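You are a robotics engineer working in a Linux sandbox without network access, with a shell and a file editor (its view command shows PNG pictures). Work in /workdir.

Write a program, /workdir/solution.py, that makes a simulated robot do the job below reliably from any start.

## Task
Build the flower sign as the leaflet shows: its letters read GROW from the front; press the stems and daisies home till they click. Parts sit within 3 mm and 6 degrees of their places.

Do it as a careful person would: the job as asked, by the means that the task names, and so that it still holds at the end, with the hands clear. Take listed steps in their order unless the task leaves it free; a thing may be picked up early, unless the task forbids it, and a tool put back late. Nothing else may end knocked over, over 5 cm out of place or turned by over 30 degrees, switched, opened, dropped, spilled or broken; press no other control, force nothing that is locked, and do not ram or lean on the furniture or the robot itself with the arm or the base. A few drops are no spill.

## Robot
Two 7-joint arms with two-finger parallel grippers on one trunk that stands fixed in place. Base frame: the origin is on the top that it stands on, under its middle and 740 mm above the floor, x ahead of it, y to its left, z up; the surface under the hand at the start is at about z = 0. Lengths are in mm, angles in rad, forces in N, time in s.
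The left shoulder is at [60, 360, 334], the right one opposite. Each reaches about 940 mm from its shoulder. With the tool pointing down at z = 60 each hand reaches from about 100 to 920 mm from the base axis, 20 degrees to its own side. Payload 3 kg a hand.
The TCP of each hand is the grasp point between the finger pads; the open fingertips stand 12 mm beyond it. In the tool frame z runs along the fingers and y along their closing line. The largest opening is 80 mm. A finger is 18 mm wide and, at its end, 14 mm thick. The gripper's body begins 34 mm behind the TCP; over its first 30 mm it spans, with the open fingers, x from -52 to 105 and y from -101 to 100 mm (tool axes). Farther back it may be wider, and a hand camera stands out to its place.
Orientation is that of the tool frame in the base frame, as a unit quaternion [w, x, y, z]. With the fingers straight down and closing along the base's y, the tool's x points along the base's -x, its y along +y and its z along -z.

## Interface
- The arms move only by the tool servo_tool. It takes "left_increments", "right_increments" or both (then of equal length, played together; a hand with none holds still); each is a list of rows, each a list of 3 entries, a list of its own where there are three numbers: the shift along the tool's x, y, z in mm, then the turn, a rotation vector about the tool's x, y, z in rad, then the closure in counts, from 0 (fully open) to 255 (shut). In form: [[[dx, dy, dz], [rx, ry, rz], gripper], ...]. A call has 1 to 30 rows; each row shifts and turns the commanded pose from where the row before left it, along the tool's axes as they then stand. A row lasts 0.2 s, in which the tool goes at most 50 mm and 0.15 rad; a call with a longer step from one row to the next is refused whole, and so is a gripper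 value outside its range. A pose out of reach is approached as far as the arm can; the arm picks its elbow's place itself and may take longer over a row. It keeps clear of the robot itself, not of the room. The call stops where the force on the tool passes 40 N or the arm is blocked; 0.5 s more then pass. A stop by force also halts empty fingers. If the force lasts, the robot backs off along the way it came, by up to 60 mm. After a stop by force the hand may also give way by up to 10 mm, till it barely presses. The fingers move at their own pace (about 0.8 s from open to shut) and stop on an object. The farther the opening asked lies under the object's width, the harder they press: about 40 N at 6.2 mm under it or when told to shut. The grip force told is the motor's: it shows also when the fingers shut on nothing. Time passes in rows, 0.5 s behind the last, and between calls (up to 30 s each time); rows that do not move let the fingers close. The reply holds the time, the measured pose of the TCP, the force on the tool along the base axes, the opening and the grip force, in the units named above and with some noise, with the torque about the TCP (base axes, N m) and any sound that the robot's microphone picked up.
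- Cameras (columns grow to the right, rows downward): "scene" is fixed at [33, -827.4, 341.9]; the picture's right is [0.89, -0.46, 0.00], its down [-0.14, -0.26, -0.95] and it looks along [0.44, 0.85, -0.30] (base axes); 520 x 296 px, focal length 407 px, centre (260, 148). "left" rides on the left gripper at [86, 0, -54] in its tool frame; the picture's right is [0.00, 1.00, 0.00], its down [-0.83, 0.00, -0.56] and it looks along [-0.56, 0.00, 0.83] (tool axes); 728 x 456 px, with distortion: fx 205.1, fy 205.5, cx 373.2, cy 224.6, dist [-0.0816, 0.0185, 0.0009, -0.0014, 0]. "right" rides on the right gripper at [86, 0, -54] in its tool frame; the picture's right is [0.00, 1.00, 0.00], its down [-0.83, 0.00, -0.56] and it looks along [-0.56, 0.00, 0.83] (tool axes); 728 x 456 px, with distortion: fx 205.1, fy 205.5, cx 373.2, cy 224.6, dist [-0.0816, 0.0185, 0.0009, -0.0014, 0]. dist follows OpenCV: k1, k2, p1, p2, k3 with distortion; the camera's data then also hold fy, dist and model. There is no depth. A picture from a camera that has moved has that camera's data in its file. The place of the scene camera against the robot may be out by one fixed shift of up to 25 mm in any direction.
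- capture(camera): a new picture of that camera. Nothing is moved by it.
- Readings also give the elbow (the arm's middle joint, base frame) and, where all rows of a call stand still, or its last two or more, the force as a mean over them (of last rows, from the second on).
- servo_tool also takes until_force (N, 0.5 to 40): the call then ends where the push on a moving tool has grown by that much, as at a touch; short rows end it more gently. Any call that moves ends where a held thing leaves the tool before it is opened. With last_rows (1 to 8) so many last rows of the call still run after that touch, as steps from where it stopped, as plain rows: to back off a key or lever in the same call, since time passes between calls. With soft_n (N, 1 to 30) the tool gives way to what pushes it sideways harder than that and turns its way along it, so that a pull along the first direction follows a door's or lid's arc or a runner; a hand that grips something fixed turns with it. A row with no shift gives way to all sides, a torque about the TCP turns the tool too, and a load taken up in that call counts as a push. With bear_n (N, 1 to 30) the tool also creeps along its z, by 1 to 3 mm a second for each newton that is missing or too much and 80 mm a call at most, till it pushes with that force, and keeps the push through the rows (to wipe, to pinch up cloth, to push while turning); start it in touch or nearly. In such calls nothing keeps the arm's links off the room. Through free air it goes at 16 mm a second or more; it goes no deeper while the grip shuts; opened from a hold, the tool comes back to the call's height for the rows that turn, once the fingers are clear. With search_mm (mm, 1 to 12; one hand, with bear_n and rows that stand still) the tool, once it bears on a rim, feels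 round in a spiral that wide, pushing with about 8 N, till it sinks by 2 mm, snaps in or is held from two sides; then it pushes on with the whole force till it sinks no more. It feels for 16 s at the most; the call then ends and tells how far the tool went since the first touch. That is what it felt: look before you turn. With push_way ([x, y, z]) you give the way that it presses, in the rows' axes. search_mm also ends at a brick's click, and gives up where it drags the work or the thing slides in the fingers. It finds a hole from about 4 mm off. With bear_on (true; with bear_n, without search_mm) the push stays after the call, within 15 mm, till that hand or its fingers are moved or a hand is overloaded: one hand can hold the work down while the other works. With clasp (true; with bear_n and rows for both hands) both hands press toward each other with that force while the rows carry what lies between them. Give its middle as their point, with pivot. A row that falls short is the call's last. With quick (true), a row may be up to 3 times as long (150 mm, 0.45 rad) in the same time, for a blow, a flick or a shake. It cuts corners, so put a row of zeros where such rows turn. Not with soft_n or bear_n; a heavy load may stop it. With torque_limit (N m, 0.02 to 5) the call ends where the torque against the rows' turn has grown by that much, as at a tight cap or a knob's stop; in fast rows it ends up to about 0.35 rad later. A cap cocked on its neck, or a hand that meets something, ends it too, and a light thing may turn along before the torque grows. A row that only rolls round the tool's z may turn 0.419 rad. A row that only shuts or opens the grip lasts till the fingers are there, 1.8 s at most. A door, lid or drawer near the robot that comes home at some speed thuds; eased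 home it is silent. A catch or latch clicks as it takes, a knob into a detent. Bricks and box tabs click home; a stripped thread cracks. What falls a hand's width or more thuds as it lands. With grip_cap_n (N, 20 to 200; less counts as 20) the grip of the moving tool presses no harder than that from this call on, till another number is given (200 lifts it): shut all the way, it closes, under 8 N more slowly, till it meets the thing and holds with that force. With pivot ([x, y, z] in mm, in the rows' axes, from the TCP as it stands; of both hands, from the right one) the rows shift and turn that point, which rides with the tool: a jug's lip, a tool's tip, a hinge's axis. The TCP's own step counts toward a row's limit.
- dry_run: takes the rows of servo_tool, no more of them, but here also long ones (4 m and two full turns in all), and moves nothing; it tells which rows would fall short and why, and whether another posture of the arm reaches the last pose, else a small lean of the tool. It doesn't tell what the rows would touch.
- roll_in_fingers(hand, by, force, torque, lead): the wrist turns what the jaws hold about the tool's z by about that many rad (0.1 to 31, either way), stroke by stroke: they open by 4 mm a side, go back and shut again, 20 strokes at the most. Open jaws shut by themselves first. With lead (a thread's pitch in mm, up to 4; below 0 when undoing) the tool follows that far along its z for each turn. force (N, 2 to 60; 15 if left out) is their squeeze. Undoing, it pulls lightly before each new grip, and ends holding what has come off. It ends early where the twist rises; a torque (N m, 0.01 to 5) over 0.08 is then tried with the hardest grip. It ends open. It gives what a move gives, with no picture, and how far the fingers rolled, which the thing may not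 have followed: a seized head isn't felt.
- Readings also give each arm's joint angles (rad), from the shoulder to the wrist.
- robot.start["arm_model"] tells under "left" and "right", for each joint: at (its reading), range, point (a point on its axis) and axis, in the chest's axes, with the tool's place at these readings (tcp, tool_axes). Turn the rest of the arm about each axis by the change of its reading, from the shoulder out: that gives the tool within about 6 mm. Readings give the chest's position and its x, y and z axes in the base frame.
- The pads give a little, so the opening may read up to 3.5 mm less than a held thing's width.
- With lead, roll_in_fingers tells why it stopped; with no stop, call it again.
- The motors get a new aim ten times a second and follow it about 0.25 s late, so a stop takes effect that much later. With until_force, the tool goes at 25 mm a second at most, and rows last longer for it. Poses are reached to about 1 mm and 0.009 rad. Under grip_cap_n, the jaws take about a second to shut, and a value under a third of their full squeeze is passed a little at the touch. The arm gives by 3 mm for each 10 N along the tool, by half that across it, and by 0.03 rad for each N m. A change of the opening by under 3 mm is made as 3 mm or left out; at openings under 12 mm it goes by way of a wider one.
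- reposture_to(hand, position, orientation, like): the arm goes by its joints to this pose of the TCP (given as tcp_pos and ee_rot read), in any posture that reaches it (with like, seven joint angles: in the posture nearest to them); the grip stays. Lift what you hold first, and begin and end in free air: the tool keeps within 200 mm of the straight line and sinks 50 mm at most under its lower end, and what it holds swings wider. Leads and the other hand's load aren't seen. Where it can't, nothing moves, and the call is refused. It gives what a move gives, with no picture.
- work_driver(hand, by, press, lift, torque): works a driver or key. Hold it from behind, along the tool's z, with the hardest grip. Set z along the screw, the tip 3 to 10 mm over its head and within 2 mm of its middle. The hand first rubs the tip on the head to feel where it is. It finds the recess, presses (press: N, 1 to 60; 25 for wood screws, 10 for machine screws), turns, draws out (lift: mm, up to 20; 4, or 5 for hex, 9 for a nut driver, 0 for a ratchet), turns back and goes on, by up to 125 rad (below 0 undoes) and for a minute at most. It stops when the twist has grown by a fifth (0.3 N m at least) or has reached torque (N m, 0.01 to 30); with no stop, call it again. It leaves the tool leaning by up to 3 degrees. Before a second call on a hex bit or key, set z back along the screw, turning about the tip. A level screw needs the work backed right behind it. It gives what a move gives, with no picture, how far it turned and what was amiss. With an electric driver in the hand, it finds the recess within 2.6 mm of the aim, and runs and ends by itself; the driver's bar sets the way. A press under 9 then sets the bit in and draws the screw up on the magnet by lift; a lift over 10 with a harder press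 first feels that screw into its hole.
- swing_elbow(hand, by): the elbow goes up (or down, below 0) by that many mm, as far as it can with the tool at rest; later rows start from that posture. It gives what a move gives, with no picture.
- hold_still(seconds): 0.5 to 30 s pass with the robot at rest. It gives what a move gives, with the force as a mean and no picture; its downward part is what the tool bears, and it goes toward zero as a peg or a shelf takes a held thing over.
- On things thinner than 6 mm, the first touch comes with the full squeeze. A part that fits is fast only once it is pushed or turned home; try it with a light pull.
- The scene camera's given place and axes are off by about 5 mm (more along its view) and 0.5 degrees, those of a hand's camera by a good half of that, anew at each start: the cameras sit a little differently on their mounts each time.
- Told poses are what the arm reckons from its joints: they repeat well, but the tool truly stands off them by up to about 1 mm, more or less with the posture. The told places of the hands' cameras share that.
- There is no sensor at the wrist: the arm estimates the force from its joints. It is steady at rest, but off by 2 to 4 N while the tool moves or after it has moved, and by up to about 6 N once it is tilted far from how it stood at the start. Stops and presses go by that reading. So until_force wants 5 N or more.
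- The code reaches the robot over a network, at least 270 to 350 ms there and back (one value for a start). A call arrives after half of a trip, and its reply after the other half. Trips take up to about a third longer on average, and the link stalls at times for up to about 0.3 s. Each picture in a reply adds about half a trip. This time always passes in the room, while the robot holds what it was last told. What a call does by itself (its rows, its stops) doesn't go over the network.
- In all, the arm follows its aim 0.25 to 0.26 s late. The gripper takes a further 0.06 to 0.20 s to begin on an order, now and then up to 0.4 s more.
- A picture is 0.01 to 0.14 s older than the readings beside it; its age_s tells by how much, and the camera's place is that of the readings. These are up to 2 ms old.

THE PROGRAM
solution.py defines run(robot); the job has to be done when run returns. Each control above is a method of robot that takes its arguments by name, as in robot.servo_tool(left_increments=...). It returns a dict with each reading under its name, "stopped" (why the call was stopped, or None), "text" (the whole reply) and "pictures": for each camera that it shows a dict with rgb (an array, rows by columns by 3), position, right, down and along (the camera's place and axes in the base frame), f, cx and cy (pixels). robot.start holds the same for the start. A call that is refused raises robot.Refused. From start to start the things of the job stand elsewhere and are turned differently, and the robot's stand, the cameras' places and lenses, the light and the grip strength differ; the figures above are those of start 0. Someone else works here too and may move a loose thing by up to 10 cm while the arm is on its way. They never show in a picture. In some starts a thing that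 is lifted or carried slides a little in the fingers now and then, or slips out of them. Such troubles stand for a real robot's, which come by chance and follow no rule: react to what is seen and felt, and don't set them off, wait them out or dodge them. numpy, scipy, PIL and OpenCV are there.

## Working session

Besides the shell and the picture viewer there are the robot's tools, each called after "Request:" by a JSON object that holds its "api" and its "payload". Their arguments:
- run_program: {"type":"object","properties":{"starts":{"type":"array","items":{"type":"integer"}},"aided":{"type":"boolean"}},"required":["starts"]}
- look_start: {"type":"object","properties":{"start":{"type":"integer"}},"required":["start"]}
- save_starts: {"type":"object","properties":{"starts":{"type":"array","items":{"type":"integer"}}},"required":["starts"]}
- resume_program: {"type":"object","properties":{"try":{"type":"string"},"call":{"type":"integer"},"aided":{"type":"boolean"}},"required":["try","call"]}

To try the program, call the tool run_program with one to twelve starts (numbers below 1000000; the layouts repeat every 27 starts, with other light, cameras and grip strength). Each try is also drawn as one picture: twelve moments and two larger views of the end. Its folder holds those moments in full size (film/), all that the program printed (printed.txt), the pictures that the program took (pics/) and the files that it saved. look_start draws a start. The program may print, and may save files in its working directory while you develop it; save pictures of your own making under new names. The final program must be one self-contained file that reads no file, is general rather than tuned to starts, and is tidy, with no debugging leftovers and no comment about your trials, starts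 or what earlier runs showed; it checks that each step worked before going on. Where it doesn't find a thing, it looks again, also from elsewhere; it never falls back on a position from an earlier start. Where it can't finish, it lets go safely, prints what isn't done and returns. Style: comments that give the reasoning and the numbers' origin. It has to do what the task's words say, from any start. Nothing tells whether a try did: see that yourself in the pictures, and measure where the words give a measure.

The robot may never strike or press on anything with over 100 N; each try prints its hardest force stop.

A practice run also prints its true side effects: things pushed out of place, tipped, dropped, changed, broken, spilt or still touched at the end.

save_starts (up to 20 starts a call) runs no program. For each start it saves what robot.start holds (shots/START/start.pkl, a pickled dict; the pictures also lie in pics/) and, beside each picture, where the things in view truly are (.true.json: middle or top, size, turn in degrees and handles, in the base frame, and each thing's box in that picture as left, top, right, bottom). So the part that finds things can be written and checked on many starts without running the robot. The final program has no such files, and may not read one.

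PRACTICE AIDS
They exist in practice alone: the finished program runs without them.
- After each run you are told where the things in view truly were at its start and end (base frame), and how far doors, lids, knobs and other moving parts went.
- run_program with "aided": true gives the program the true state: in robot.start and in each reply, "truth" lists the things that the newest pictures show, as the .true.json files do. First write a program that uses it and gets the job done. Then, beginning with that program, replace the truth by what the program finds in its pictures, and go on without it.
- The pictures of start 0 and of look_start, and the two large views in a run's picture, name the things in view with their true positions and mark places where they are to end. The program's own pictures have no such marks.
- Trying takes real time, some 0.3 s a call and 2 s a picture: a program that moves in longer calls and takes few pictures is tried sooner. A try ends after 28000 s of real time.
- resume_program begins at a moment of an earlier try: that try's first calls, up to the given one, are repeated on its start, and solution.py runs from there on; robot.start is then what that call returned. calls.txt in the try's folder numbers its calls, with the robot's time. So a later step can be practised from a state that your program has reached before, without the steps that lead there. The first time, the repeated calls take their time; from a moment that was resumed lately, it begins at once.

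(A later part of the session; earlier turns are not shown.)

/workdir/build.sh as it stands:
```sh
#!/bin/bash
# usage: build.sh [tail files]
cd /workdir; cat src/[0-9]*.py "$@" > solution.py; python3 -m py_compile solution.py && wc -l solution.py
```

Request:
{"api": "run_program", "payload": {"starts": [55,60]}}

```text
start 55: the program ran to its end; ended at 1053 s after 548 calls; force stops 0; side effects: none; picture: runs/023_start55/film.png
truly, at the start (base frame, mm): sign plinth middle [298.0, 136.0, 14.0], turned 87.0 degrees; gee letter middle [314.0, 498.0, 53.0], turned 122.0 degrees; ar letter middle [254.0, 462.0, 53.0], turned -58.0 degrees; oh letter middle [204.0, 543.0, 53.0], turned -58.0 degrees; double-u letter middle [265.0, 577.0, 53.0], turned -58.0 degrees; little pot middle [157.0, 3.0, 14.0], turned 116.0 degrees; long stem middle [350.0, -207.0, 75.0], turned -86.0 degrees; daisy head middle [341.0, -304.0, 9.0], turned 110.0 degrees; short stem middle [344.0, -127.0, 57.0], turned -86.0 degrees; daisy head middle [162.0, -262.0, 9.0], turned 99.0 degrees; leaflet middle [502.0, 281.0, 133.0], turned -99.0 degrees; letter holder middle [259.0, 521.0, 11.0], turned -58.0 degrees; flower holder middle [307.0, -170.0, 14.0], turned -86.0 degrees
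truly, at the end (base frame, mm): sign plinth middle [298.0, 136.0, 14.0], turned 87.0 degrees; gee letter middle [293.0, 27.0, 60.0], turned 88.0 degrees; ar letter middle [297.0, 96.0, 60.0], turned 87.0 degrees; oh letter middle [300.0, 163.0, 60.0], turned 87.0 degrees; double-u letter middle [303.0, 240.0, 60.0], turned 87.0 degrees; little pot middle [289.0, -39.0, 42.0], turned 33.0 degrees; little pot middle [306.0, 312.0, 42.0], turned -137.0 degrees; long stem middle [290.0, -38.0, 80.0], turned -93.0 degrees; daisy head middle [341.0, -304.0, 9.0], turned 110.0 degrees; short stem middle [306.0, 311.0, 62.0], turned -92.0 degrees; daisy head middle [162.0, -262.0, 9.0], turned 99.0 degrees
Setback: the left arm's move was refused: it found no way there; nothing moved
Setback: the long stem stopped 13 mm over its place
Setback: the left arm's move was refused: it found no way there; nothing moved
Setback: the right arm's move was refused: it found no way there; nothing moved
Setback: the left arm's move was refused: it found no way there; nothing moved
Setback: the left arm's move was refused: it found no way there; nothing moved
Setback: the left arm's move was refused: it found no way there; nothing moved
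Setback: there is no clear way for the right arm
Setback: the right arm's move was refused: it found no way there; nothing moved
Setback: the right arm's move was refused: it found no way there; nothing moved
Setback: the left arm's move was refused: it found no way there; nothing moved
Setback: the left arm's move was refused: it found no way there; nothing moved
Setback: the left arm's move was refused: it found no way there; nothing moved
Setback: the right arm's move was refused: it found no way there; nothing moved
Setback: the right arm's move was refused: it found no way there; nothing moved
Setback: the right arm's move was refused: it found no way there; nothing moved
Giving up: there were too many setbacks
Not in place: white daisy, purple daisy

start 60: the program ran to its end; ended at 997 s after 554 calls; force stops 1, the hardest at 45 N; side effects: none; picture: runs/023_start60/film.png
truly, at the start (base frame, mm): sign plinth middle [305.0, 253.0, 14.0], turned 99.0 degrees; gee letter middle [384.0, 545.0, 53.0], turned 55.0 degrees; ar letter middle [328.0, 587.0, 53.0], turned -125.0 degrees; oh letter middle [383.0, 664.0, 53.0], turned -125.0 degrees; double-u letter middle [438.0, 621.0, 53.0], turned -125.0 degrees; little pot middle [376.0, -12.0, 14.0], turned -160.0 degrees; little pot middle [157.0, -84.0, 14.0], turned -106.0 degrees; long stem middle [311.0, -114.0, 75.0], turned -91.0 degrees; daisy head middle [167.0, 76.0, 9.0], turned 168.0 degrees; short stem middle [313.0, -34.0, 57.0], turned -91.0 degrees; daisy head middle [143.0, -156.0, 9.0], turned 124.0 degrees; leaflet middle [571.0, 226.0, 133.0], turned -93.0 degrees; letter holder middle [384.0, 605.0, 11.0], turned -125.0 degrees; flower holder middle [272.0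, -73.0, 14.0], turned -91.0 degrees
truly, at the end (base frame, mm): sign plinth middle [304.0, 252.0, 14.0], turned 98.0 degrees; gee letter middle [342.0, 140.0, 37.0], turned -56.0 degrees; ar letter middle [310.0, 213.0, 60.0], turned 98.0 degrees; oh letter middle [300.0, 281.0, 60.0], turned -82.0 degrees; double-u letter middle [289.0, 355.0, 60.0], turned 98.0 degrees; little pot middle [279.0, 426.0, 42.0], turned -37.0 degrees; little pot middle [329.0, 79.0, 42.0], turned 152.0 degrees; long stem middle [329.0, 79.0, 80.0], turned -112.0 degrees; daisy head middle [18.0, 92.0, 9.0], turned -23.0 degrees; short stem middle [279.0, 425.0, 62.0], turned 81.0 degrees; daisy head middle [279.0, 425.0, 111.0], turned 147.0 degrees
Setback: the white daisy did not click
Setback: the white daisy did not click
Setback: the white daisy did not click
Setback: the white daisy does not show at its place
Setback: the fingers closed to 0 mm on the white daisy, not to 13
Setback: no way was found to bring the white daisy into place
Setback: no way was found to bring the white daisy into place
Setback: no way was found to bring the white daisy into place
Setback: no way was found to bring the white daisy into place
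Setback: no way was found to bring the white daisy into place
Setback: no way was found to bring the white daisy into place
Setback: no way was found to bring the white daisy into place
Giving up: there were too many setbacks
Not in place: white daisy
Felt to go home, but not seen there: G
```

View /workdir/runs/023_start60/film.png

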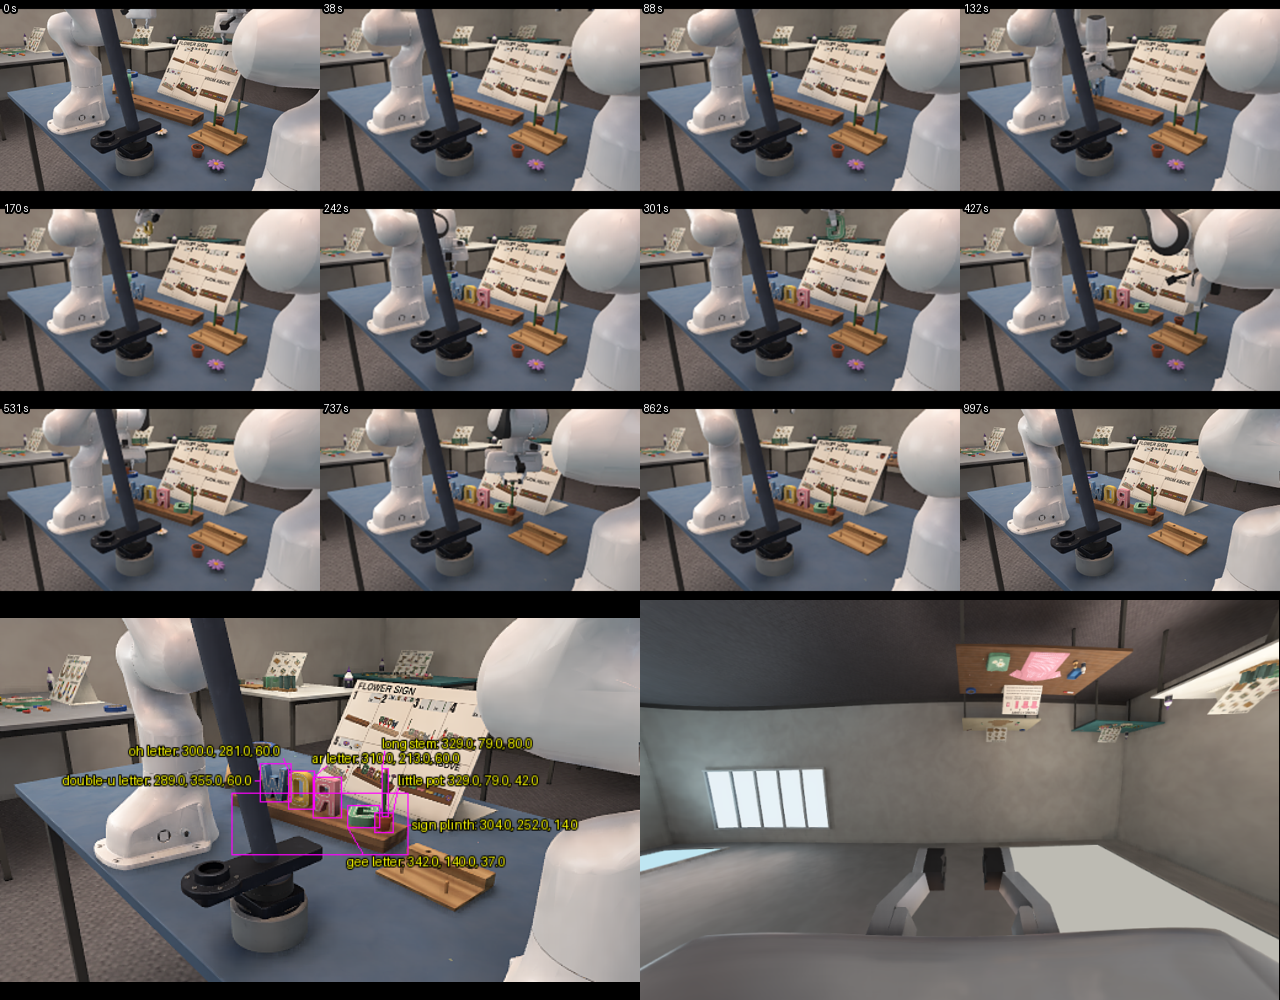

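```bash
cd /workdir; ls runs/023_start60 runs/023_start60/film; head -c 1500 runs/023_start60/calls.txt; wc runs/023_start60/calls.txt; ls runs/023_start60/pics | head -5; ls runs/023_start60/pics | wc -l
```

```text
runs/023_start60:
calls.txt
film
film.png
pics
printed.txt
solution.py

runs/023_start60/film:
00_0s.png
01_38s.png
02_88s.png
03_132s.png
04_170s.png
05_242s.png
06_301s.png
07_427s.png
08_531s.png
09_737s.png
10_862s.png
11_997s.png
1 1.3 s servo_tool
2 2.9 s servo_tool
3 4.7 s reposture_to
4 6.8 s reposture_to
5 8.9 s reposture_to
6 10.2 s hold_still
7 10.5 s capture
8 13.6 s reposture_to
9 14.9 s hold_still
10 15.2 s capture
11 17.6 s reposture_to
12 18.9 s hold_still
13 19.2 s capture
14 21.9 s reposture_to
15 25.3 s reposture_to
16 27.8 s reposture_to
17 30.1 s reposture_to
18 31.4 s hold_still
19 31.7 s capture
20 34.0 s reposture_to
21 35.5 s hold_still
22 35.9 s capture
23 38.4 s reposture_to
24 39.7 s hold_still
25 40.0 s capture
26 64.8 s reposture_to
27 67.3 s reposture_to
28 69.8 s reposture_to
29 72.6 s reposture_to
30 74.3 s reposture_to
31 75.7 s hold_still
32 76.0 s capture
33 82.5 s reposture_to
34 84.3 s reposture_to
35 85.6 s hold_still
36 85.9 s capture
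37 87.5 s reposture_to
38 89.0 s reposture_to
39 90.3 s hold_still
40 90.6 s capture
41 95.1 s servo_tool
42 97.0 s reposture_to
43 99.6 s reposture_to
44 100.9 s hold_still
45 101.2 s capture
46 101.7 s dry_run
47 104.3 s servo_tool
48 105.7 s hold_still
49 106.0 s capture
50 108.0 s servo_tool
51 109.3 s hold_still
52 109.6 s capture
53 111.1 s servo_tool
54 112.9 s servo_tool
55 116.7 s reposture_to
56 119.9 s reposture_to
57 122.0 s reposture_to
58 123.8 s reposture_to
59 126.2 s reposture_to
60 127.4 s reposture_to
61 128.7 s hold_still
62 129.0 s capture
63 129.5 s dry_run
64 132.2 s servo_tool
65 133.6 s hold_still
66 133.9 s capture
67 135.2 s servo_tool
68 137.3 s servo_tool
69 138.7 s servo_tool
70 140.6 s servo_tool
71 141.8   551  2204 12431 runs/023_start60/calls.txt
000_left.json
000_left.png
000_right.json
000_right.png
000_scene.json
230
```

```bash
cd /workdir; awk '$2>270 && $2<400' runs/023_start60/calls.txt | tr '\n' ';' | sed 's/ s / /g; s/reposture_to/rep/g; s/servo_tool/sv/g; s/hold_still/h/g'; echo; ls runs/023_start60/pics/*.png | xargs -n1 basename | tr '\n' ' '; cat runs/023_start60/pics/010_left.json | head -c 800; cat mont.py
```

```text
157 270.8 sv;158 272.1 sv;159 273.1 sv;160 274.4 h;161 274.9 capture;162 276.1 sv;163 277.4 sv;164 278.4 sv;165 285.4 sv;166 287.6 sv;167 290.6 sv;168 291.9 h;169 292.2 capture;170 295.9 rep;171 297.2 h;172 297.6 capture;173 301.2 rep;174 304.5 rep;175 305.9 h;176 306.1 capture;177 308.2 rep;178 315.1 rep;179 316.4 h;180 316.7 capture;181 321.2 rep;182 322.9 rep;183 324.2 h;184 324.5 capture;185 330.9 rep;186 332.2 h;187 332.6 capture;188 336.0 rep;189 339.1 rep;190 341.9 rep;191 344.1 rep;192 345.4 h;193 345.7 capture;194 348.5 rep;195 349.9 h;196 350.2 capture;197 352.9 rep;198 354.2 h;199 354.5 capture;200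 363.0 sv;201 366.6 rep;202 367.9 h;203 368.2 capture;204 368.7 dry_run;205 371.3 sv;206 372.6 h;207 372.9 capture;208 374.9 sv;209 376.2 h;210 376.5 capture;211 377.9 sv;212 379.7 sv;213 381.5 rep;214 384.1 rep;215 386.8 rep;216 387.9 rep;217 389.2 h;218 389.5 capture;219 390.1 dry_run;220 392.8 sv;221 394.1 h;222 394.4 capture;223 395.7 sv;224 397.7 sv;
000_left.png 000_right.png 000_scene.png 008_left.png 012_left.png 016_left.png 024_right.png 027_right.png 031_right.png 040_left.png 045_left.png 050_left.png 057_left.png 061_left.png 065_left.png 079_left.png 084_left.png 091_left.png 099_left.png 104_left.png 107_left.png 116_left.png 121_left.png 127_left.png 133_left.png 138_left.png 141_left.png 149_left.png 153_left.png 160_left.png 166_left.png 170_left.png 173_left.png 181_left.png 185_left.png 191_left.png 200_left.png 203_left.png 208_left.png 212_left.png 217_left.png 220_left.png 227_right.png 230_right.png 233_right.png 238_right.png 242_right.png 245_right.png 254_right.png 258_right.png 266_right.png 273_left.png 277_left.png 280_left.png 289_left.png 293_left.png 299_left.png 306_left.png 309_left.png 317_right.png 320_right.png 323_right.png 331_left.png 335_left.png 338_left.png 346_left.png 350_left.png 356_left.png 367_right.png 371_right.png 374_right.png 380_right.png 384_right.png 392_right.png 396_right.png 399_right.png 402_right.png 406_right.png 413_left.png 417_left.png 420_left.png 431_left.png 435_left.png 442_left.png 453_right.png 457_right.png 460_right.png 466_right.png 470_right.png 479_right.png 483_right.png 491_right.png 495_right.png 507_right.png 511_right.png 519_right.png 525_right.png 529_right.png 532_right.png 535_right.png 543_left.png 547_left.png 550_left.png 557_right.png 560_right.png 563_right.png 566_right.png 570_right.png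 575_right.png 579_right.png 582_right.png 588_right.png 591_right.png 594_right.png 598_right.png import pickle, numpy as np, cv2
ims=[]
for s in range(27):
    d=pickle.load(open(f'shots/{s}/start.pkl','rb'))
    im=d['pictures']['scene']['rgb'][:,:,::-1].copy()
    im=cv2.resize(im,(520,296))
    cv2.putText(im,str(s),(5,25),0,0.9,(0,255,255),2)
    ims.append(im)
for k in range(3):
    a=ims[k*9:k*9+9]
    cv2.imwrite(f'v/scene{k}.png',np.vstack([np.hstack(a[i*3:i*3+3]) for i in range(3)]))cat: runs/023_start60/pics/010_left.json: No such file or directory
```

```bash
cd /workdir; cat > ms.py <<'E'
import sys,cv2,numpy as np,glob
run=sys.argv[1]; names=sys.argv[3:]; cols=int(sys.argv[2])
ims=[]
for n in names:
    f=glob.glob(f'runs/{run}/pics/{int(n):03d}_*.png')[0]
    im=cv2.imread(f); im=cv2.resize(im,(728,456)); cv2.putText(im,n,(5,25),0,0.9,(0,255,255),2); ims.append(im)
while len(ims)%cols: ims.append(ims[0]*0)
cv2.imwrite('v/ms.png',np.vstack([np.hstack(ims[i:i+cols]) for i in range(0,len(ims),cols)]))
E
python3 ms.py 023_start60 2 166 170 173 181 185 191
```

```text
(no output)
```

View /workdir/v/ms.png

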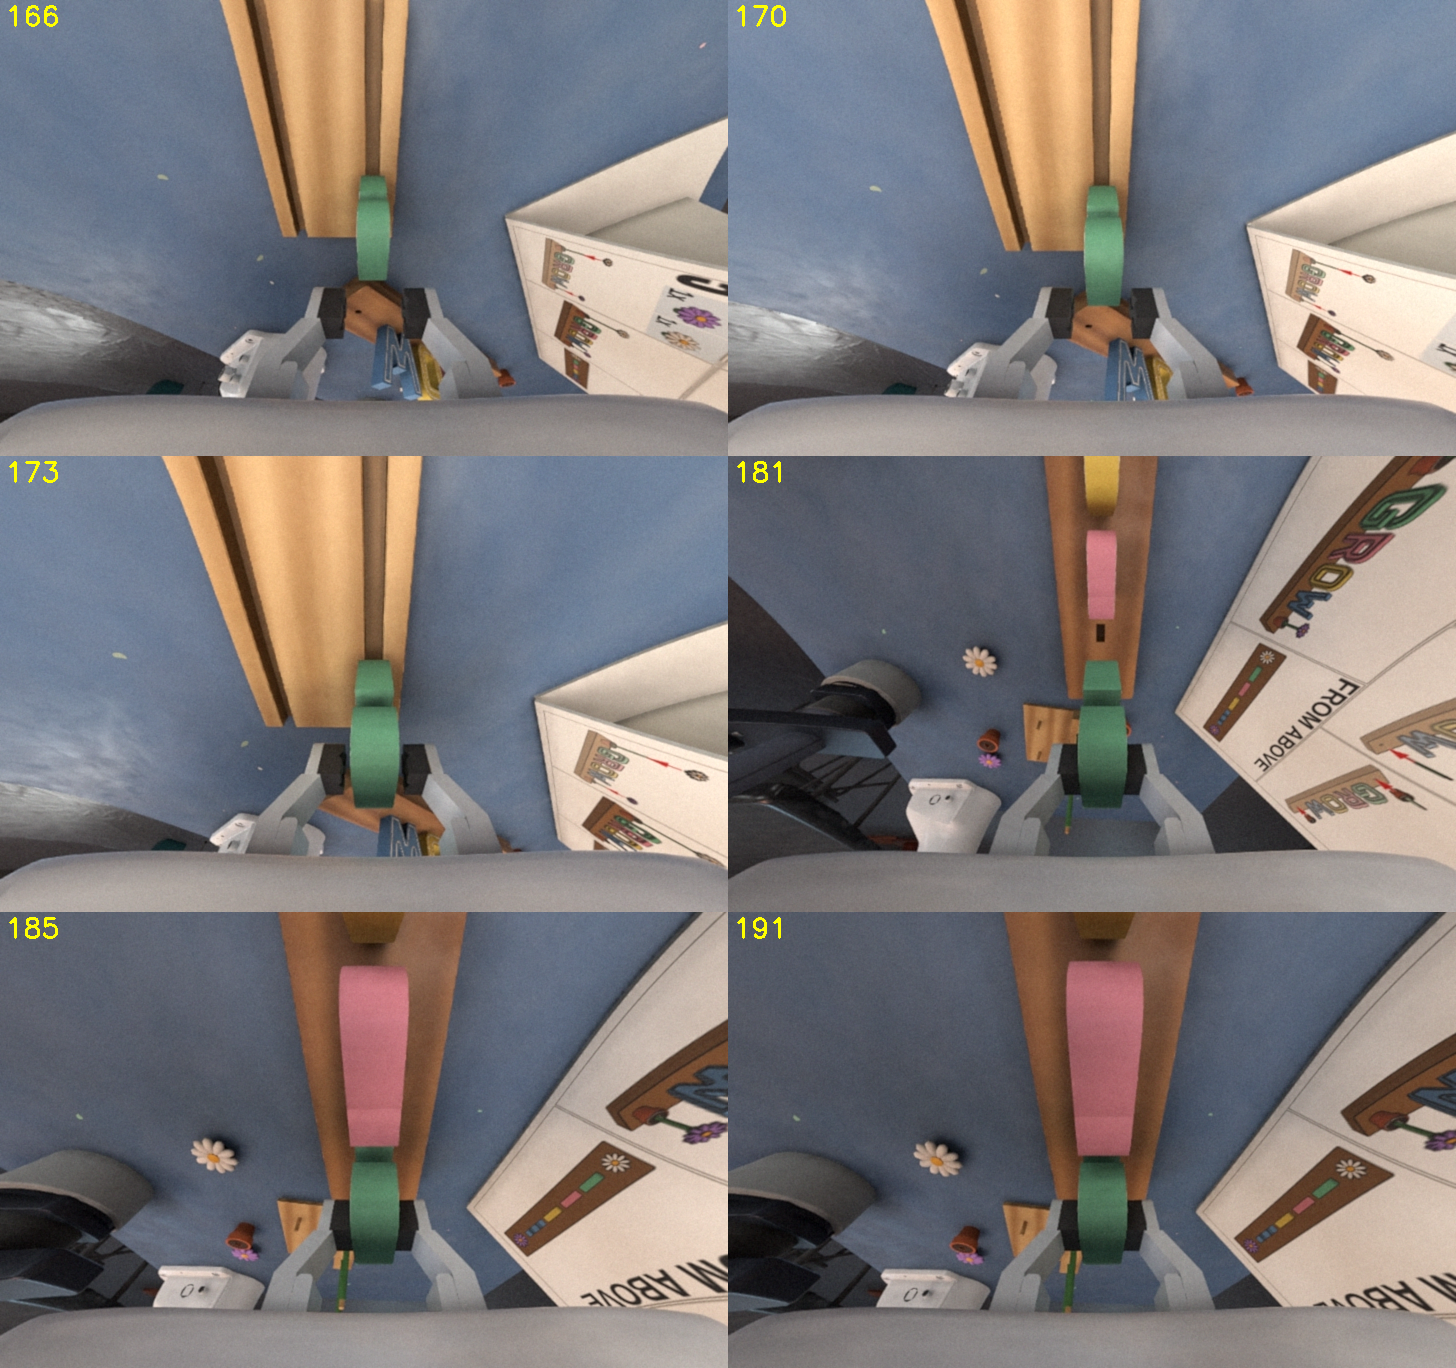

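```bash
cd /workdir; ./build.sh dev.py
```

```text
2132 solution.py
```

Request:
{"api": "run_program", "payload": {"starts": [55,60,27,57,58,61,69,71,72,74,77,78], "aided": true}}

```text
start 55: the program ran to its end; ended at 1105 s after 617 calls; force stops 1, the hardest at 46 N; side effects: none; picture: runs/024_start55/film.png
truly, at the start (base frame, mm): sign plinth middle [298.0, 136.0, 14.0], turned 87.0 degrees; gee letter middle [314.0, 498.0, 53.0], turned 122.0 degrees; ar letter middle [254.0, 462.0, 53.0], turned -58.0 degrees; oh letter middle [204.0, 543.0, 53.0], turned -58.0 degrees; double-u letter middle [265.0, 577.0, 53.0], turned -58.0 degrees; little pot middle [157.0, 3.0, 14.0], turned 116.0 degrees; long stem middle [350.0, -207.0, 75.0], turned -86.0 degrees; daisy head middle [341.0, -304.0, 9.0], turned 110.0 degrees; short stem middle [344.0, -127.0, 57.0], turned -86.0 degrees; daisy head middle [162.0, -262.0, 9.0], turned 99.0 degrees; leaflet middle [502.0, 281.0, 133.0], turned -99.0 degrees; letter holder middle [259.0, 521.0, 11.0], turned -58.0 degrees; flower holder middle [307.0, -170.0, 14.0], turned -86.0 degrees
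truly, at the end (base frame, mm): sign plinth middle [298.0, 136.0, 14.0], turned 87.0 degrees; gee letter middle [293.0, 28.0, 60.0], turned 87.0 degrees; ar letter middle [297.0, 96.0, 60.0], turned 87.0 degrees; oh letter middle [299.0, 163.0, 60.0], turned 87.0 degrees; double-u letter middle [303.0, 240.0, 60.0], turned 88.0 degrees; little pot middle [290.0, -38.0, 42.0], turned 35.0 degrees; little pot middle [306.0, 311.0, 42.0], turned -130.0 degrees; long stem middle [290.0, -38.0, 80.0], turned -83.0 degrees; daisy head middle [341.0, -304.0, 9.0], turned 110.0 degrees; short stem middle [306.0, 311.0, 62.0], turned -80.0 degrees; daisy head middle [144.0, -271.0, 10.0], turned 106.0 degrees
Setback: the G stopped 11 mm over its place
Setback: the pot for the short stem slipped out of the fingers
Setback: the left arm's move was refused: it found no way there; nothing moved
Setback: the right arm's move was refused: it found no way there; nothing moved
Setback: the left arm's move was refused: it found no way there; nothing moved
Setback: the left arm's move was refused: it found no way there; nothing moved
Setback: the left arm was stopped on its way: stopped (left hand): the force on the tool passed its limit at 46 N (the readings are from after the stop); the commanded pose is now the measured one
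Setback: the left arm's move was refused: it found no way there; nothing moved
Setback: the right arm's move was refused: it found no way there; nothing moved
Setback: the right arm's move was refused: it found no way there; nothing moved
Setback: the left arm was stopped on its way: stopped in row 1 (left hand): the arm was blocked (arm near the other arm); the commanded pose is now the measured one
Setback: the left arm's move was refused: it found no way there; nothing moved
Setback: the left arm's move was refused: it found no way there; nothing moved
Setback: the right arm's move was refused: it found no way there; nothing moved
Setback: the right arm's move was refused: it found no way there; nothing moved
Setback: the right arm's move was refused: it found no way there; nothing moved
Giving up: there were too many setbacks
Not in place: white daisy, purple daisy

start 60: the program ran to its end; ended at 935 s after 543 calls; force stops 1, the hardest at 44 N; side effects: none; picture: runs/024_start60/film.png
truly, at the start (base frame, mm): sign plinth middle [305.0, 253.0, 14.0], turned 99.0 degrees; gee letter middle [384.0, 545.0, 53.0], turned 55.0 degrees; ar letter middle [328.0, 587.0, 53.0], turned -125.0 degrees; oh letter middle [383.0, 664.0, 53.0], turned -125.0 degrees; double-u letter middle [438.0, 621.0, 53.0], turned -125.0 degrees; little pot middle [376.0, -12.0, 14.0], turned -160.0 degrees; little pot middle [157.0, -84.0, 14.0], turned -106.0 degrees; long stem middle [311.0, -114.0, 75.0], turned -91.0 degrees; daisy head middle [167.0, 76.0, 9.0], turned 168.0 degrees; short stem middle [313.0, -34.0, 57.0], turned -91.0 degrees; daisy head middle [143.0, -156.0, 9.0], turned 124.0 degrees; leaflet middle [571.0, 226.0, 133.0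], turned -93.0 degrees; letter holder middle [384.0, 605.0, 11.0], turned -125.0 degrees; flower holder middle [272.0, -73.0, 14.0], turned -91.0 degrees
truly, at the end (base frame, mm): sign plinth middle [307.0, 247.0, 14.0], turned 99.0 degrees; gee letter middle [324.0, 139.0, 60.0], turned 99.0 degrees; ar letter middle [313.0, 207.0, 60.0], turned 99.0 degrees; oh letter middle [303.0, 274.0, 60.0], turned 99.0 degrees; double-u letter middle [291.0, 349.0, 60.0], turned 99.0 degrees; little pot middle [280.0, 420.0, 42.0], turned -38.0 degrees; little pot middle [335.0, 74.0, 42.0], turned 153.0 degrees; long stem middle [335.0, 74.0, 80.0], turned -110.0 degrees; daisy head middle [334.0, 76.0, 148.0], turned -154.0 degrees; short stem middle [280.0, 420.0, 62.0], turned -161.0 degrees; daisy head middle [280.0, 420.0, 113.0], turned -9.0 degrees
Setback: the purple daisy did not click
Setback: the purple daisy did not click
Setback: the purple daisy did not click
Setback: the purple daisy does not show at its place
Setback: the white daisy slipped out of the fingers
Setback: the white daisy did not click
The sign is built.

start 27: the program ran to its end; ended at 745 s after 430 calls; force stops 0; side effects: none; picture: runs/024_start27/film.png
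truly, at the start (base frame, mm): sign plinth middle [200.0, 52.0, 14.0], turned -94.0 degrees; gee letter middle [383.0, 225.0, 53.0], turned 92.0 degrees; ar letter middle [313.0, 224.0, 53.0], turned -88.0 degrees; oh letter middle [310.0, 319.0, 53.0], turned -88.0 degrees; double-u letter middle [380.0, 318.0, 53.0], turned -88.0 degrees; little pot middle [517.0, -256.0, 14.0], turned 56.0 degrees; little pot middle [390.0, -140.0, 14.0], turned -157.0 degrees; long stem middle [360.0, -305.0, 75.0], turned -90.0 degrees; daisy head middle [317.0, -392.0, 9.0], turned 162.0 degrees; short stem middle [360.0, -225.0, 57.0], turned -90.0 degrees; daisy head middle [237.0, -282.0, 9.0], turned -95.0 degrees; leaflet middle [557.0, 9.0, 133.0], turned -91.0 degrees; flower holder middle [320.0, -265.0, 14.0], turned -90.0 degrees; letter holder middle [347.0, 273.0, 11.0], turned -88.0 degrees; pencil middle [600.0, -500.0, 4.0], turned -50.0 degrees
truly, at the end (base frame, mm): sign plinth middle [200.0, 52.0, 14.0], turned -94.0 degrees; gee letter middle [208.0, 161.0, 60.0], turned -94.0 degrees; ar letter middle [203.0, 92.0, 60.0], turned -94.0 degrees; oh letter middle [198.0, 26.0, 60.0], turned -94.0 degrees; double-u letter middle [193.0, -51.0, 60.0], turned 86.0 degrees; little pot middle [214.0, 227.0, 42.0], turned -154.0 degrees; little pot middle [187.0, -123.0, 42.0], turned -31.0 degrees; long stem middle [213.0, 227.0, 80.0], turned -140.0 degrees; daisy head middle [213.0, 226.0, 146.0], turned -40.0 degrees; short stem middle [188.0, -123.0, 62.0], turned -108.0 degrees; daisy head middle [188.0, -123.0, 112.0], turned -67.0 degrees
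Setback: the G stopped 11 mm over its place
Setback: the right arm's move was refused: it found no way there; nothing moved
Setback: the right arm's move was refused: it found no way there; nothing moved
The sign is built.

start 57: the program ran to its end; ended at 534 s after 269 calls; force stops 0; side effects: none; picture: runs/024_start57/film.png
truly, at the start (base frame, mm): sign plinth middle [209.0, 137.0, 14.0], turned -96.0 degrees; gee letter middle [323.0, 439.0, 53.0], turned 96.0 degrees; ar letter middle [253.0, 433.0, 53.0], turned -84.0 degrees; oh letter middle [243.0, 527.0, 53.0], turned -84.0 degrees; double-u letter middle [313.0, 532.0, 53.0], turned -84.0 degrees; little pot middle [425.0, -258.0, 14.0], turned 0.0 degrees; long stem middle [360.0, -205.0, 75.0], turned -90.0 degrees; daisy head middle [369.0, -35.0, 9.0], turned 63.0 degrees; short stem middle [360.0, -125.0, 57.0], turned -90.0 degrees; daisy head middle [445.0, -128.0, 9.0], turned -135.0 degrees; leaflet middle [552.0, 293.0, 133.0], turned -93.0 degrees; letter holder middle [283.0, 484.0, 11.0], turned -84.0 degrees
truly, at the end (base frame, mm): sign plinth middle [209.0, 137.0, 14.0], turned -96.0 degrees; gee letter middle [221.0, 245.0, 60.0], turned -96.0 degrees; ar letter middle [214.0, 178.0, 60.0], turned -96.0 degrees; oh letter middle [207.0, 108.0, 60.0], turned 84.0 degrees; double-u letter middle [330.0, 211.0, 30.0], turned 128.0 degrees; little pot middle [425.0, -258.0, 14.0], turned 0.0 degrees; long stem middle [360.0, -205.0, 75.0], turned -90.0 degrees; daisy head middle [369.0, -35.0, 9.0], turned 63.0 degrees; short stem middle [360.0, -125.0, 57.0], turned -90.0 degrees; daisy head middle [445.0, -128.0, 9.0], turned -135.0 degrees
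Setback: the O stopped 9 mm over its place
Setback: the O stopped 8 mm over its place
Setback: the W slipped out of the fingers
Setback: no way was found to bring the W into place
Setback: no way was found to bring the W into place
Setback: no way was found to bring the W into place
Setback: no way was found to bring the W into place
Setback: no way was found to bring the W into place
Setback: no way was found to bring the W into place
Setback: no way was found to bring the W into place
Setback: no way was found to bring the W into place
Setback: no way was found to bring the W into place
Setback: no way was found to bring the W into place
Setback: no way was found to bring the W into place
Giving up: there were too many setbacks
Not in place: W, long stem, short stem, pot for the long stem, pot for the short stem, white daisy, purple daisy

start 58: the program ran to its end; ended at 677 s after 399 calls; force stops 0; side effects: none; picture: runs/024_start58/film.png
truly, at the start (base frame, mm): sign plinth middle [251.0, 256.0, 14.0], turned 103.0 degrees; gee letter middle [327.0, 553.0, 53.0], turned 73.0 degrees; ar letter middle [260.0, 575.0, 53.0], turned -107.0 degrees; oh letter middle [288.0, 665.0, 53.0], turned -107.0 degrees; double-u letter middle [354.0, 642.0, 53.0], turned -107.0 degrees; little pot middle [477.0, -33.0, 14.0], turned -40.0 degrees; little pot middle [401.0, 51.0, 14.0], turned 45.0 degrees; long stem middle [334.0, -93.0, 75.0], turned -87.0 degrees; short stem middle [330.0, -13.0, 57.0], turned -87.0 degrees; daisy head middle [302.0, -179.0, 9.0], turned 101.0 degrees; leaflet middle [533.0, 375.0, 133.0], turned -96.0 degrees; letter holder middle [308.0, 610.0, 11.0], turned -107.0 degrees; flower holder middle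 [292.0, -55.0, 14.0], turned -87.0 degrees
truly, at the end (base frame, mm): sign plinth middle [251.0, 256.0, 14.0], turned 103.0 degrees; gee letter middle [276.0, 150.0, 60.0], turned 103.0 degrees; ar letter middle [260.0, 217.0, 60.0], turned 103.0 degrees; oh letter middle [245.0, 282.0, 60.0], turned 103.0 degrees; double-u letter middle [228.0, 356.0, 60.0], turned 103.0 degrees; little pot middle [212.0, 427.0, 42.0], turned -81.0 degrees; little pot middle [291.0, 85.0, 42.0], turned 60.0 degrees; long stem middle [290.0, 86.0, 80.0], turned -56.0 degrees; daisy head middle [290.0, 86.0, 146.0], turned 104.0 degrees; short stem middle [212.0, 427.0, 62.0], turned 139.0 degrees; daisy head middle [212.0, 427.0, 111.0], turned 22.0 degrees
The sign is built.

start 61: the program ran to its end; ended at 830 s after 455 calls; force stops 0; side effects: none; picture: runs/024_start61/film.png
truly, at the start (base frame, mm): sign plinth middle [294.0, 155.0, 14.0], turned 73.0 degrees; gee letter middle [302.0, 469.0, 53.0], turned 111.0 degrees; ar letter middle [236.0, 446.0, 53.0], turned -69.0 degrees; oh letter middle [202.0, 534.0, 53.0], turned -69.0 degrees; double-u letter middle [269.0, 556.0, 53.0], turned -69.0 degrees; little pot middle [77.0, -128.0, 14.0], turned 160.0 degrees; little pot middle [8.0, 102.0, 14.0], turned -90.0 degrees; long stem middle [298.0, -235.0, 75.0], turned -89.0 degrees; daisy head middle [143.0, -257.0, 9.0], turned -49.0 degrees; short stem middle [296.0, -155.0, 57.0], turned -89.0 degrees; daisy head middle [442.0, -181.0, 9.0], turned -14.0 degrees; leaflet middle [538.0, 170.0, 133.0], turned -85.0 degrees; letter holder middle [251.0, 503.0, 11.0], turned -69.0 degrees
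truly, at the end (base frame, mm): sign plinth middle [294.0, 155.0, 14.0], turned 73.0 degrees; gee letter middle [262.0, 51.0, 60.0], turned 73.0 degrees; ar letter middle [282.0, 116.0, 60.0], turned 73.0 degrees; oh letter middle [302.0, 180.0, 60.0], turned 73.0 degrees; double-u letter middle [324.0, 253.0, 60.0], turned 73.0 degrees; little pot middle [242.0, -12.0, 42.0], turned 51.0 degrees; little pot middle [346.0, 322.0, 42.0], turned 154.0 degrees; long stem middle [242.0, -12.0, 80.0], turned -79.0 degrees; daisy head middle [143.0, -257.0, 9.0], turned -49.0 degrees; short stem middle [346.0, 322.0, 62.0], turned -167.0 degrees; daisy head middle [442.0, -181.0, 9.0], turned -14.0 degrees
Setback: the short stem slipped out of the fingers
Setback: the flower holder does not show at its place
Setback: the hand has too little room with the pot for the short stem
Setback: no way was found to bring the white daisy and the purple daisy into place
Setback: no way was found to bring the white daisy and the purple daisy into place
Setback: no way was found to bring the white daisy and the purple daisy into place
Setback: no way was found to bring the white daisy and the purple daisy into place
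Setback: no way was found to bring the white daisy and the purple daisy into place
Setback: no way was found to bring the white daisy and the purple daisy into place
Setback: no way was found to bring the white daisy and the purple daisy into place
Setback: no way was found to bring the white daisy and the purple daisy into place
Setback: no way was found to bring the white daisy and the purple daisy into place
Setback: no way was found to bring the white daisy and the purple daisy into place
Setback: no way was found to bring the white daisy and the purple daisy into place
Setback: no way was found to bring the white daisy and the purple daisy into place
Setback: no way was found to bring the white daisy and the purple daisy into place
Setback: no way was found to bring the white daisy and the purple daisy into place
Giving up: there were too many setbacks
Not in place: white daisy, purple daisy

start 69: the program ran to its end; ended at 941 s after 497 calls; force stops 0; side effects: none; picture: runs/024_start69/film.png
truly, at the start (base frame, mm): sign plinth middle [275.0, 258.0, 14.0], turned -92.0 degrees; gee letter middle [288.0, 611.0, 53.0], turned 115.0 degrees; ar letter middle [223.0, 583.0, 53.0], turned -65.0 degrees; oh letter middle [184.0, 669.0, 53.0], turned -65.0 degrees; double-u letter middle [249.0, 695.0, 53.0], turned -65.0 degrees; little pot middle [155.0, 265.0, 14.0], turned 124.0 degrees; long stem middle [377.0, -139.0, 75.0], turned -117.0 degrees; daisy head middle [305.0, -136.0, 18.0], turned 94.0 degrees; short stem middle [413.0, -68.0, 57.0], turned -117.0 degrees; daisy head middle [472.0, -32.0, 9.0], turned -154.0 degrees; leaflet middle [476.0, 320.0, 133.0], turned -95.0 degrees; flower holder middle [359.0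, -85.0, 14.0], turned -117.0 degrees; letter holder middle [235.0, 641.0, 11.0], turned -65.0 degrees; pencil middle [600.0, -300.0, 4.0], turned -50.0 degrees
truly, at the end (base frame, mm): sign plinth middle [275.0, 258.0, 14.0], turned -92.0 degrees; gee letter middle [278.0, 367.0, 60.0], turned -91.0 degrees; ar letter middle [276.0, 298.0, 60.0], turned -91.0 degrees; oh letter middle [274.0, 229.0, 60.0], turned 88.0 degrees; double-u letter middle [272.0, 155.0, 60.0], turned 88.0 degrees; little pot middle [279.0, 434.0, 42.0], turned -108.0 degrees; little pot middle [271.0, 83.0, 42.0], turned -14.0 degrees; long stem middle [279.0, 433.0, 80.0], turned -167.0 degrees; daisy head middle [279.0, 433.0, 146.0], turned 23.0 degrees; short stem middle [270.0, 83.0, 62.0], turned -91.0 degrees; daisy head middle [270.0, 83.0, 112.0], turned -118.0 degrees
Setback: the left arm's move was refused: it found no way there; nothing moved
Setback: the right arm was stopped on its way: stopped (left hand): the arm was blocked (arm near the other arm); the commanded pose is now the measured one
The sign is built.
Felt to go home, but not seen there: short stem

start 71: the program ran to its end; ended at 928 s after 526 calls; force stops 0; side effects: none; picture: runs/024_start71/film.png
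truly, at the start (base frame, mm): sign plinth middle [249.0, -54.0, 14.0], turned -91.0 degrees; gee letter middle [316.0, 283.0, 53.0], turned 96.0 degrees; ar letter middle [246.0, 277.0, 53.0], turned -84.0 degrees; oh letter middle [236.0, 371.0, 53.0], turned -84.0 degrees; double-u letter middle [306.0, 375.0, 53.0], turned -84.0 degrees; little pot middle [149.0, -55.0, 14.0], turned -57.0 degrees; little pot middle [340.0, -32.0, 14.0], turned -143.0 degrees; long stem middle [446.0, -381.0, 75.0], turned -76.0 degrees; daisy head middle [378.0, -416.0, 19.0], turned 15.0 degrees; short stem middle [427.0, -303.0, 57.0], turned -76.0 degrees; daisy head middle [127.0, -180.0, 9.0], turned 74.0 degrees; leaflet middle [521.0, 18.0, 133.0], turned -101.0 degrees; flower holder middle [398.0, -351.0, 14.0], turned -76.0 degrees; letter holder middle [276.0, 328.0, 11.0], turned -84.0 degrees; pencil middle [600.0, -600.0, 4.0], turned -50.0 degrees
truly, at the end (base frame, mm): sign plinth middle [249.0, -55.0, 14.0], turned -91.0 degrees; gee letter middle [251.0, 54.0, 60.0], turned -90.0 degrees; ar letter middle [249.0, -15.0, 60.0], turned -91.0 degrees; oh letter middle [249.0, -82.0, 60.0], turned -91.0 degrees; double-u letter middle [248.0, -158.0, 60.0], turned -91.0 degrees; little pot middle [252.0, 121.0, 42.0], turned 92.0 degrees; little pot middle [247.0, -229.0, 42.0], turned 113.0 degrees; long stem middle [251.0, 120.0, 80.0], turned -42.0 degrees; daisy head middle [251.0, 120.0, 147.0], turned 143.0 degrees; short stem middle [247.0, -230.0, 62.0], turned -91.0 degrees; daisy head middle [247.0, -229.0, 112.0], turned 89.0 degrees
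Setback: the O does not show at its place
Setback: the pot for the short stem does not show at its place
The sign is built.

start 72: the program ran to its end; ended at 1026 s after 569 calls; force stops 0; side effects: none; picture: runs/024_start72/film.png
truly, at the start (base frame, mm): sign plinth middle [247.0, 269.0, 14.0], turned -93.0 degrees; gee letter middle [305.0, 564.0, 53.0], turned 84.0 degrees; ar letter middle [235.0, 573.0, 53.0], turned -96.0 degrees; oh letter middle [246.0, 667.0, 53.0], turned -96.0 degrees; double-u letter middle [315.0, 657.0, 53.0], turned -96.0 degrees; little pot middle [131.0, -150.0, 14.0], turned 16.0 degrees; little pot middle [115.0, 130.0, 14.0], turned 178.0 degrees; long stem middle [421.0, -32.0, 75.0], turned -87.0 degrees; daisy head middle [365.0, 258.0, 9.0], turned 26.0 degrees; short stem middle [417.0, 48.0, 57.0], turned -87.0 degrees; daisy head middle [393.0, 140.0, 9.0], turned 105.0 degrees; leaflet middle [544.0, 388.0, 133.0], turned -87.0 degrees; flower holder middle [379.0, 7.0, 14.0], turned -87.0 degrees; letter holder middle [275.0, 617.0, 11.0], turned -96.0 degrees
truly, at the end (base frame, mm): sign plinth middle [247.0, 269.0, 14.0], turned -93.0 degrees; gee letter middle [253.0, 378.0, 60.0], turned -93.0 degrees; ar letter middle [249.0, 309.0, 60.0], turned -93.0 degrees; oh letter middle [245.0, 240.0, 60.0], turned 87.0 degrees; double-u letter middle [242.0, 166.0, 60.0], turned 87.0 degrees; little pot middle [239.0, 94.0, 42.0], turned -6.0 degrees; little pot middle [256.0, 444.0, 42.0], turned -15.0 degrees; long stem middle [256.0, 443.0, 80.0], turned -122.0 degrees; daisy head middle [256.0, 443.0, 146.0], turned 87.0 degrees; short stem middle [238.0, 94.0, 62.0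], turned -64.0 degrees; daisy head middle [238.0, 94.0, 111.0], turned 114.0 degrees
Setback: the pot for the long stem does not show at its place
Setback: the pot for the short stem slipped out of the fingers
The sign is built.

start 74: the program ran to its end; ended at 1055 s after 581 calls; force stops 0; side effects: none; picture: runs/024_start74/film.png
truly, at the start (base frame, mm): sign plinth middle [226.0, 262.0, 14.0], turned -90.0 degrees; gee letter middle [271.0, 613.0, 53.0], turned 105.0 degrees; ar letter middle [204.0, 596.0, 53.0], turned -75.0 degrees; oh letter middle [178.0, 687.0, 53.0], turned -75.0 degrees; double-u letter middle [247.0, 703.0, 53.0], turned -75.0 degrees; little pot middle [112.0, 133.0, 14.0], turned 121.0 degrees; little pot middle [363.0, 225.0, 14.0], turned 10.0 degrees; long stem middle [415.0, -70.0, 75.0], turned -100.0 degrees; daisy head middle [143.0, 3.0, 9.0], turned -104.0 degrees; short stem middle [429.0, 9.0, 57.0], turned -100.0 degrees; daisy head middle [347.0, -181.0, 9.0], turned 89.0 degrees; leaflet middle [541.0, 354.0, 133.0], turned -88.0 degrees; flower holder middle [383.0, -23.0, 14.0], turned -100.0 degrees; letter holder middle [225.0, 651.0, 11.0], turned -75.0 degrees
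truly, at the end (base frame, mm): sign plinth middle [226.0, 262.0, 14.0], turned -90.0 degrees; gee letter middle [226.0, 371.0, 60.0], turned -91.0 degrees; ar letter middle [225.0, 303.0, 60.0], turned -90.0 degrees; oh letter middle [225.0, 233.0, 60.0], turned 90.0 degrees; double-u letter middle [224.0, 160.0, 60.0], turned 90.0 degrees; little pot middle [226.0, 437.0, 42.0], turned -139.0 degrees; little pot middle [224.0, 88.0, 42.0], turned 9.0 degrees; long stem middle [227.0, 437.0, 80.0], turned 169.0 degrees; daisy head middle [227.0, 437.0, 146.0], turned -99.0 degrees; short stem middle [224.0, 87.0, 62.0], turned -5.0 degrees
Setback: the G stopped 10 mm over its place
Setback: the G stopped 10 mm over its place
Setback: the pot for the long stem slipped out of the fingers
The sign is built.

start 77: the program ran to its end; ended at 461 s after 248 calls; force stops 0; side effects: none; picture: runs/024_start77/film.png
truly, at the start (base frame, mm): sign plinth middle [156.0, 12.0, 14.0], turned -88.0 degrees; gee letter middle [345.0, 291.0, 53.0], turned 79.0 degrees; ar letter middle [276.0, 306.0, 53.0], turned -101.0 degrees; oh letter middle [295.0, 399.0, 53.0], turned -101.0 degrees; double-u letter middle [363.0, 382.0, 53.0], turned -101.0 degrees; little pot middle [39.0, -175.0, 14.0], turned 91.0 degrees; little pot middle [253.0, 31.0, 14.0], turned 20.0 degrees; long stem middle [276.0, -387.0, 75.0], turned -100.0 degrees; daisy head middle [284.0, -133.0, 9.0], turned -159.0 degrees; daisy head middle [383.0, -412.0, 9.0], turned 134.0 degrees; leaflet middle [509.0, -29.0, 133.0], turned -93.0 degrees; letter holder middle [320.0, 346.0, 11.0], turned -101.0 degrees; masking tape middle [550.0, 590.0, 13.0], turned -90.0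 degrees
truly, at the end (base frame, mm): sign plinth middle [157.0, 12.0, 14.0], turned -89.0 degrees; gee letter middle [154.0, 121.0, 60.0], turned -89.0 degrees; ar letter middle [156.0, 53.0, 60.0], turned -89.0 degrees; oh letter middle [158.0, -17.0, 60.0], turned 91.0 degrees; double-u letter middle [160.0, -91.0, 60.0], turned 92.0 degrees; little pot middle [39.0, -175.0, 14.0], turned 91.0 degrees; little pot middle [253.0, 31.0, 14.0], turned 20.0 degrees; long stem middle [152.0, 187.0, 80.0], turned -139.0 degrees; daisy head middle [284.0, -133.0, 9.0], turned -159.0 degrees; short stem middle [162.0, -163.0, 62.0], turned -112.0 degrees; daisy head middle [383.0, -412.0, 9.0], turned 134.0 degrees
Setback: no way was found to bring the pot for the long stem and the pot for the short stem into place
Setback: no way was found to bring the pot for the long stem and the pot for the short stem into place
Setback: no way was found to bring the pot for the long stem and the pot for the short stem into place
Setback: no way was found to bring the pot for the long stem and the pot for the short stem into place
Setback: no way was found to bring the pot for the long stem and the pot for the short stem into place
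Setback: no way was found to bring the pot for the long stem and the pot for the short stem into place
Setback: no way was found to bring the pot for the long stem and the pot for the short stem into place
Setback: no way was found to bring the pot for the long stem and the pot for the short stem into place
Setback: no way was found to bring the pot for the long stem and the pot for the short stem into place
Setback: no way was found to bring the pot for the long stem and the pot for the short stem into place
Setback: no way was found to bring the pot for the long stem and the pot for the short stem into place
Setback: no way was found to bring the pot for the long stem and the pot for the short stem into place
Setback: no way was found to bring the pot for the long stem and the pot for the short stem into place
Setback: no way was found to bring the pot for the long stem and the pot for the short stem into place
Giving up: there were too many setbacks
Not in place: pot for the long stem, pot for the short stem, white daisy, purple daisy

start 78: the program ran to its end; ended at 873 s after 508 calls; force stops 0; side effects: none; picture: runs/024_start78/film.png
truly, at the start (base frame, mm): sign plinth middle [400.0, -1.0, 14.0], turned 91.0 degrees; gee letter middle [463.0, -322.0, 53.0], turned -94.0 degrees; ar letter middle [533.0, -329.0, 53.0], turned 86.0 degrees; oh letter middle [526.0, -423.0, 53.0], turned 86.0 degrees; double-u letter middle [456.0, -415.0, 53.0], turned 86.0 degrees; little pot middle [179.0, 337.0, 14.0], turned -41.0 degrees; little pot middle [354.0, 468.0, 14.0], turned -133.0 degrees; long stem middle [299.0, 347.0, 75.0], turned 95.0 degrees; daisy head middle [500.0, 73.0, 9.0], turned -140.0 degrees; short stem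 middle [306.0, 267.0, 57.0], turned 95.0 degrees; daisy head middle [278.0, 452.0, 9.0], turned 89.0 degrees; letter holder middle [494.0, -374.0, 11.0], turned 86.0 degrees; leaflet middle [212.0, -59.0, 133.0], turned 92.0 degrees; flower holder middle [342.0, 311.0, 14.0], turned 95.0 degrees
truly, at the end (base frame, mm): sign plinth middle [401.0, -2.0, 14.0], turned 91.0 degrees; gee letter middle [403.0, -111.0, 60.0], turned 91.0 degrees; ar letter middle [402.0, -41.0, 60.0], turned 91.0 degrees; oh letter middle [400.0, 26.0, 60.0], turned 91.0 degrees; double-u letter middle [399.0, 101.0, 60.0], turned 91.0 degrees; little pot middle [398.0, 173.0, 42.0], turned 54.0 degrees; little pot middle [405.0, -177.0, 42.0], turned 46.0 degrees; long stem middle [405.0, -177.0, 80.0], turned 34.0 degrees; daisy head middle [405.0, -177.0, 146.0], turned -152.0 degrees; short stem middle [397.0, 173.0, 62.0], turned 1.0 degrees; daisy head middle [397.0, 173.0, 112.0], turned 100.0 degrees
Setback: the W does not show at its place
Setback: the short stem stopped 13 mm over its place
Setback: the white daisy did not click
Setback: the white daisy did not click
Setback: the white daisy did not click
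Setback: the white daisy does not show at its place
The sign is built.
```

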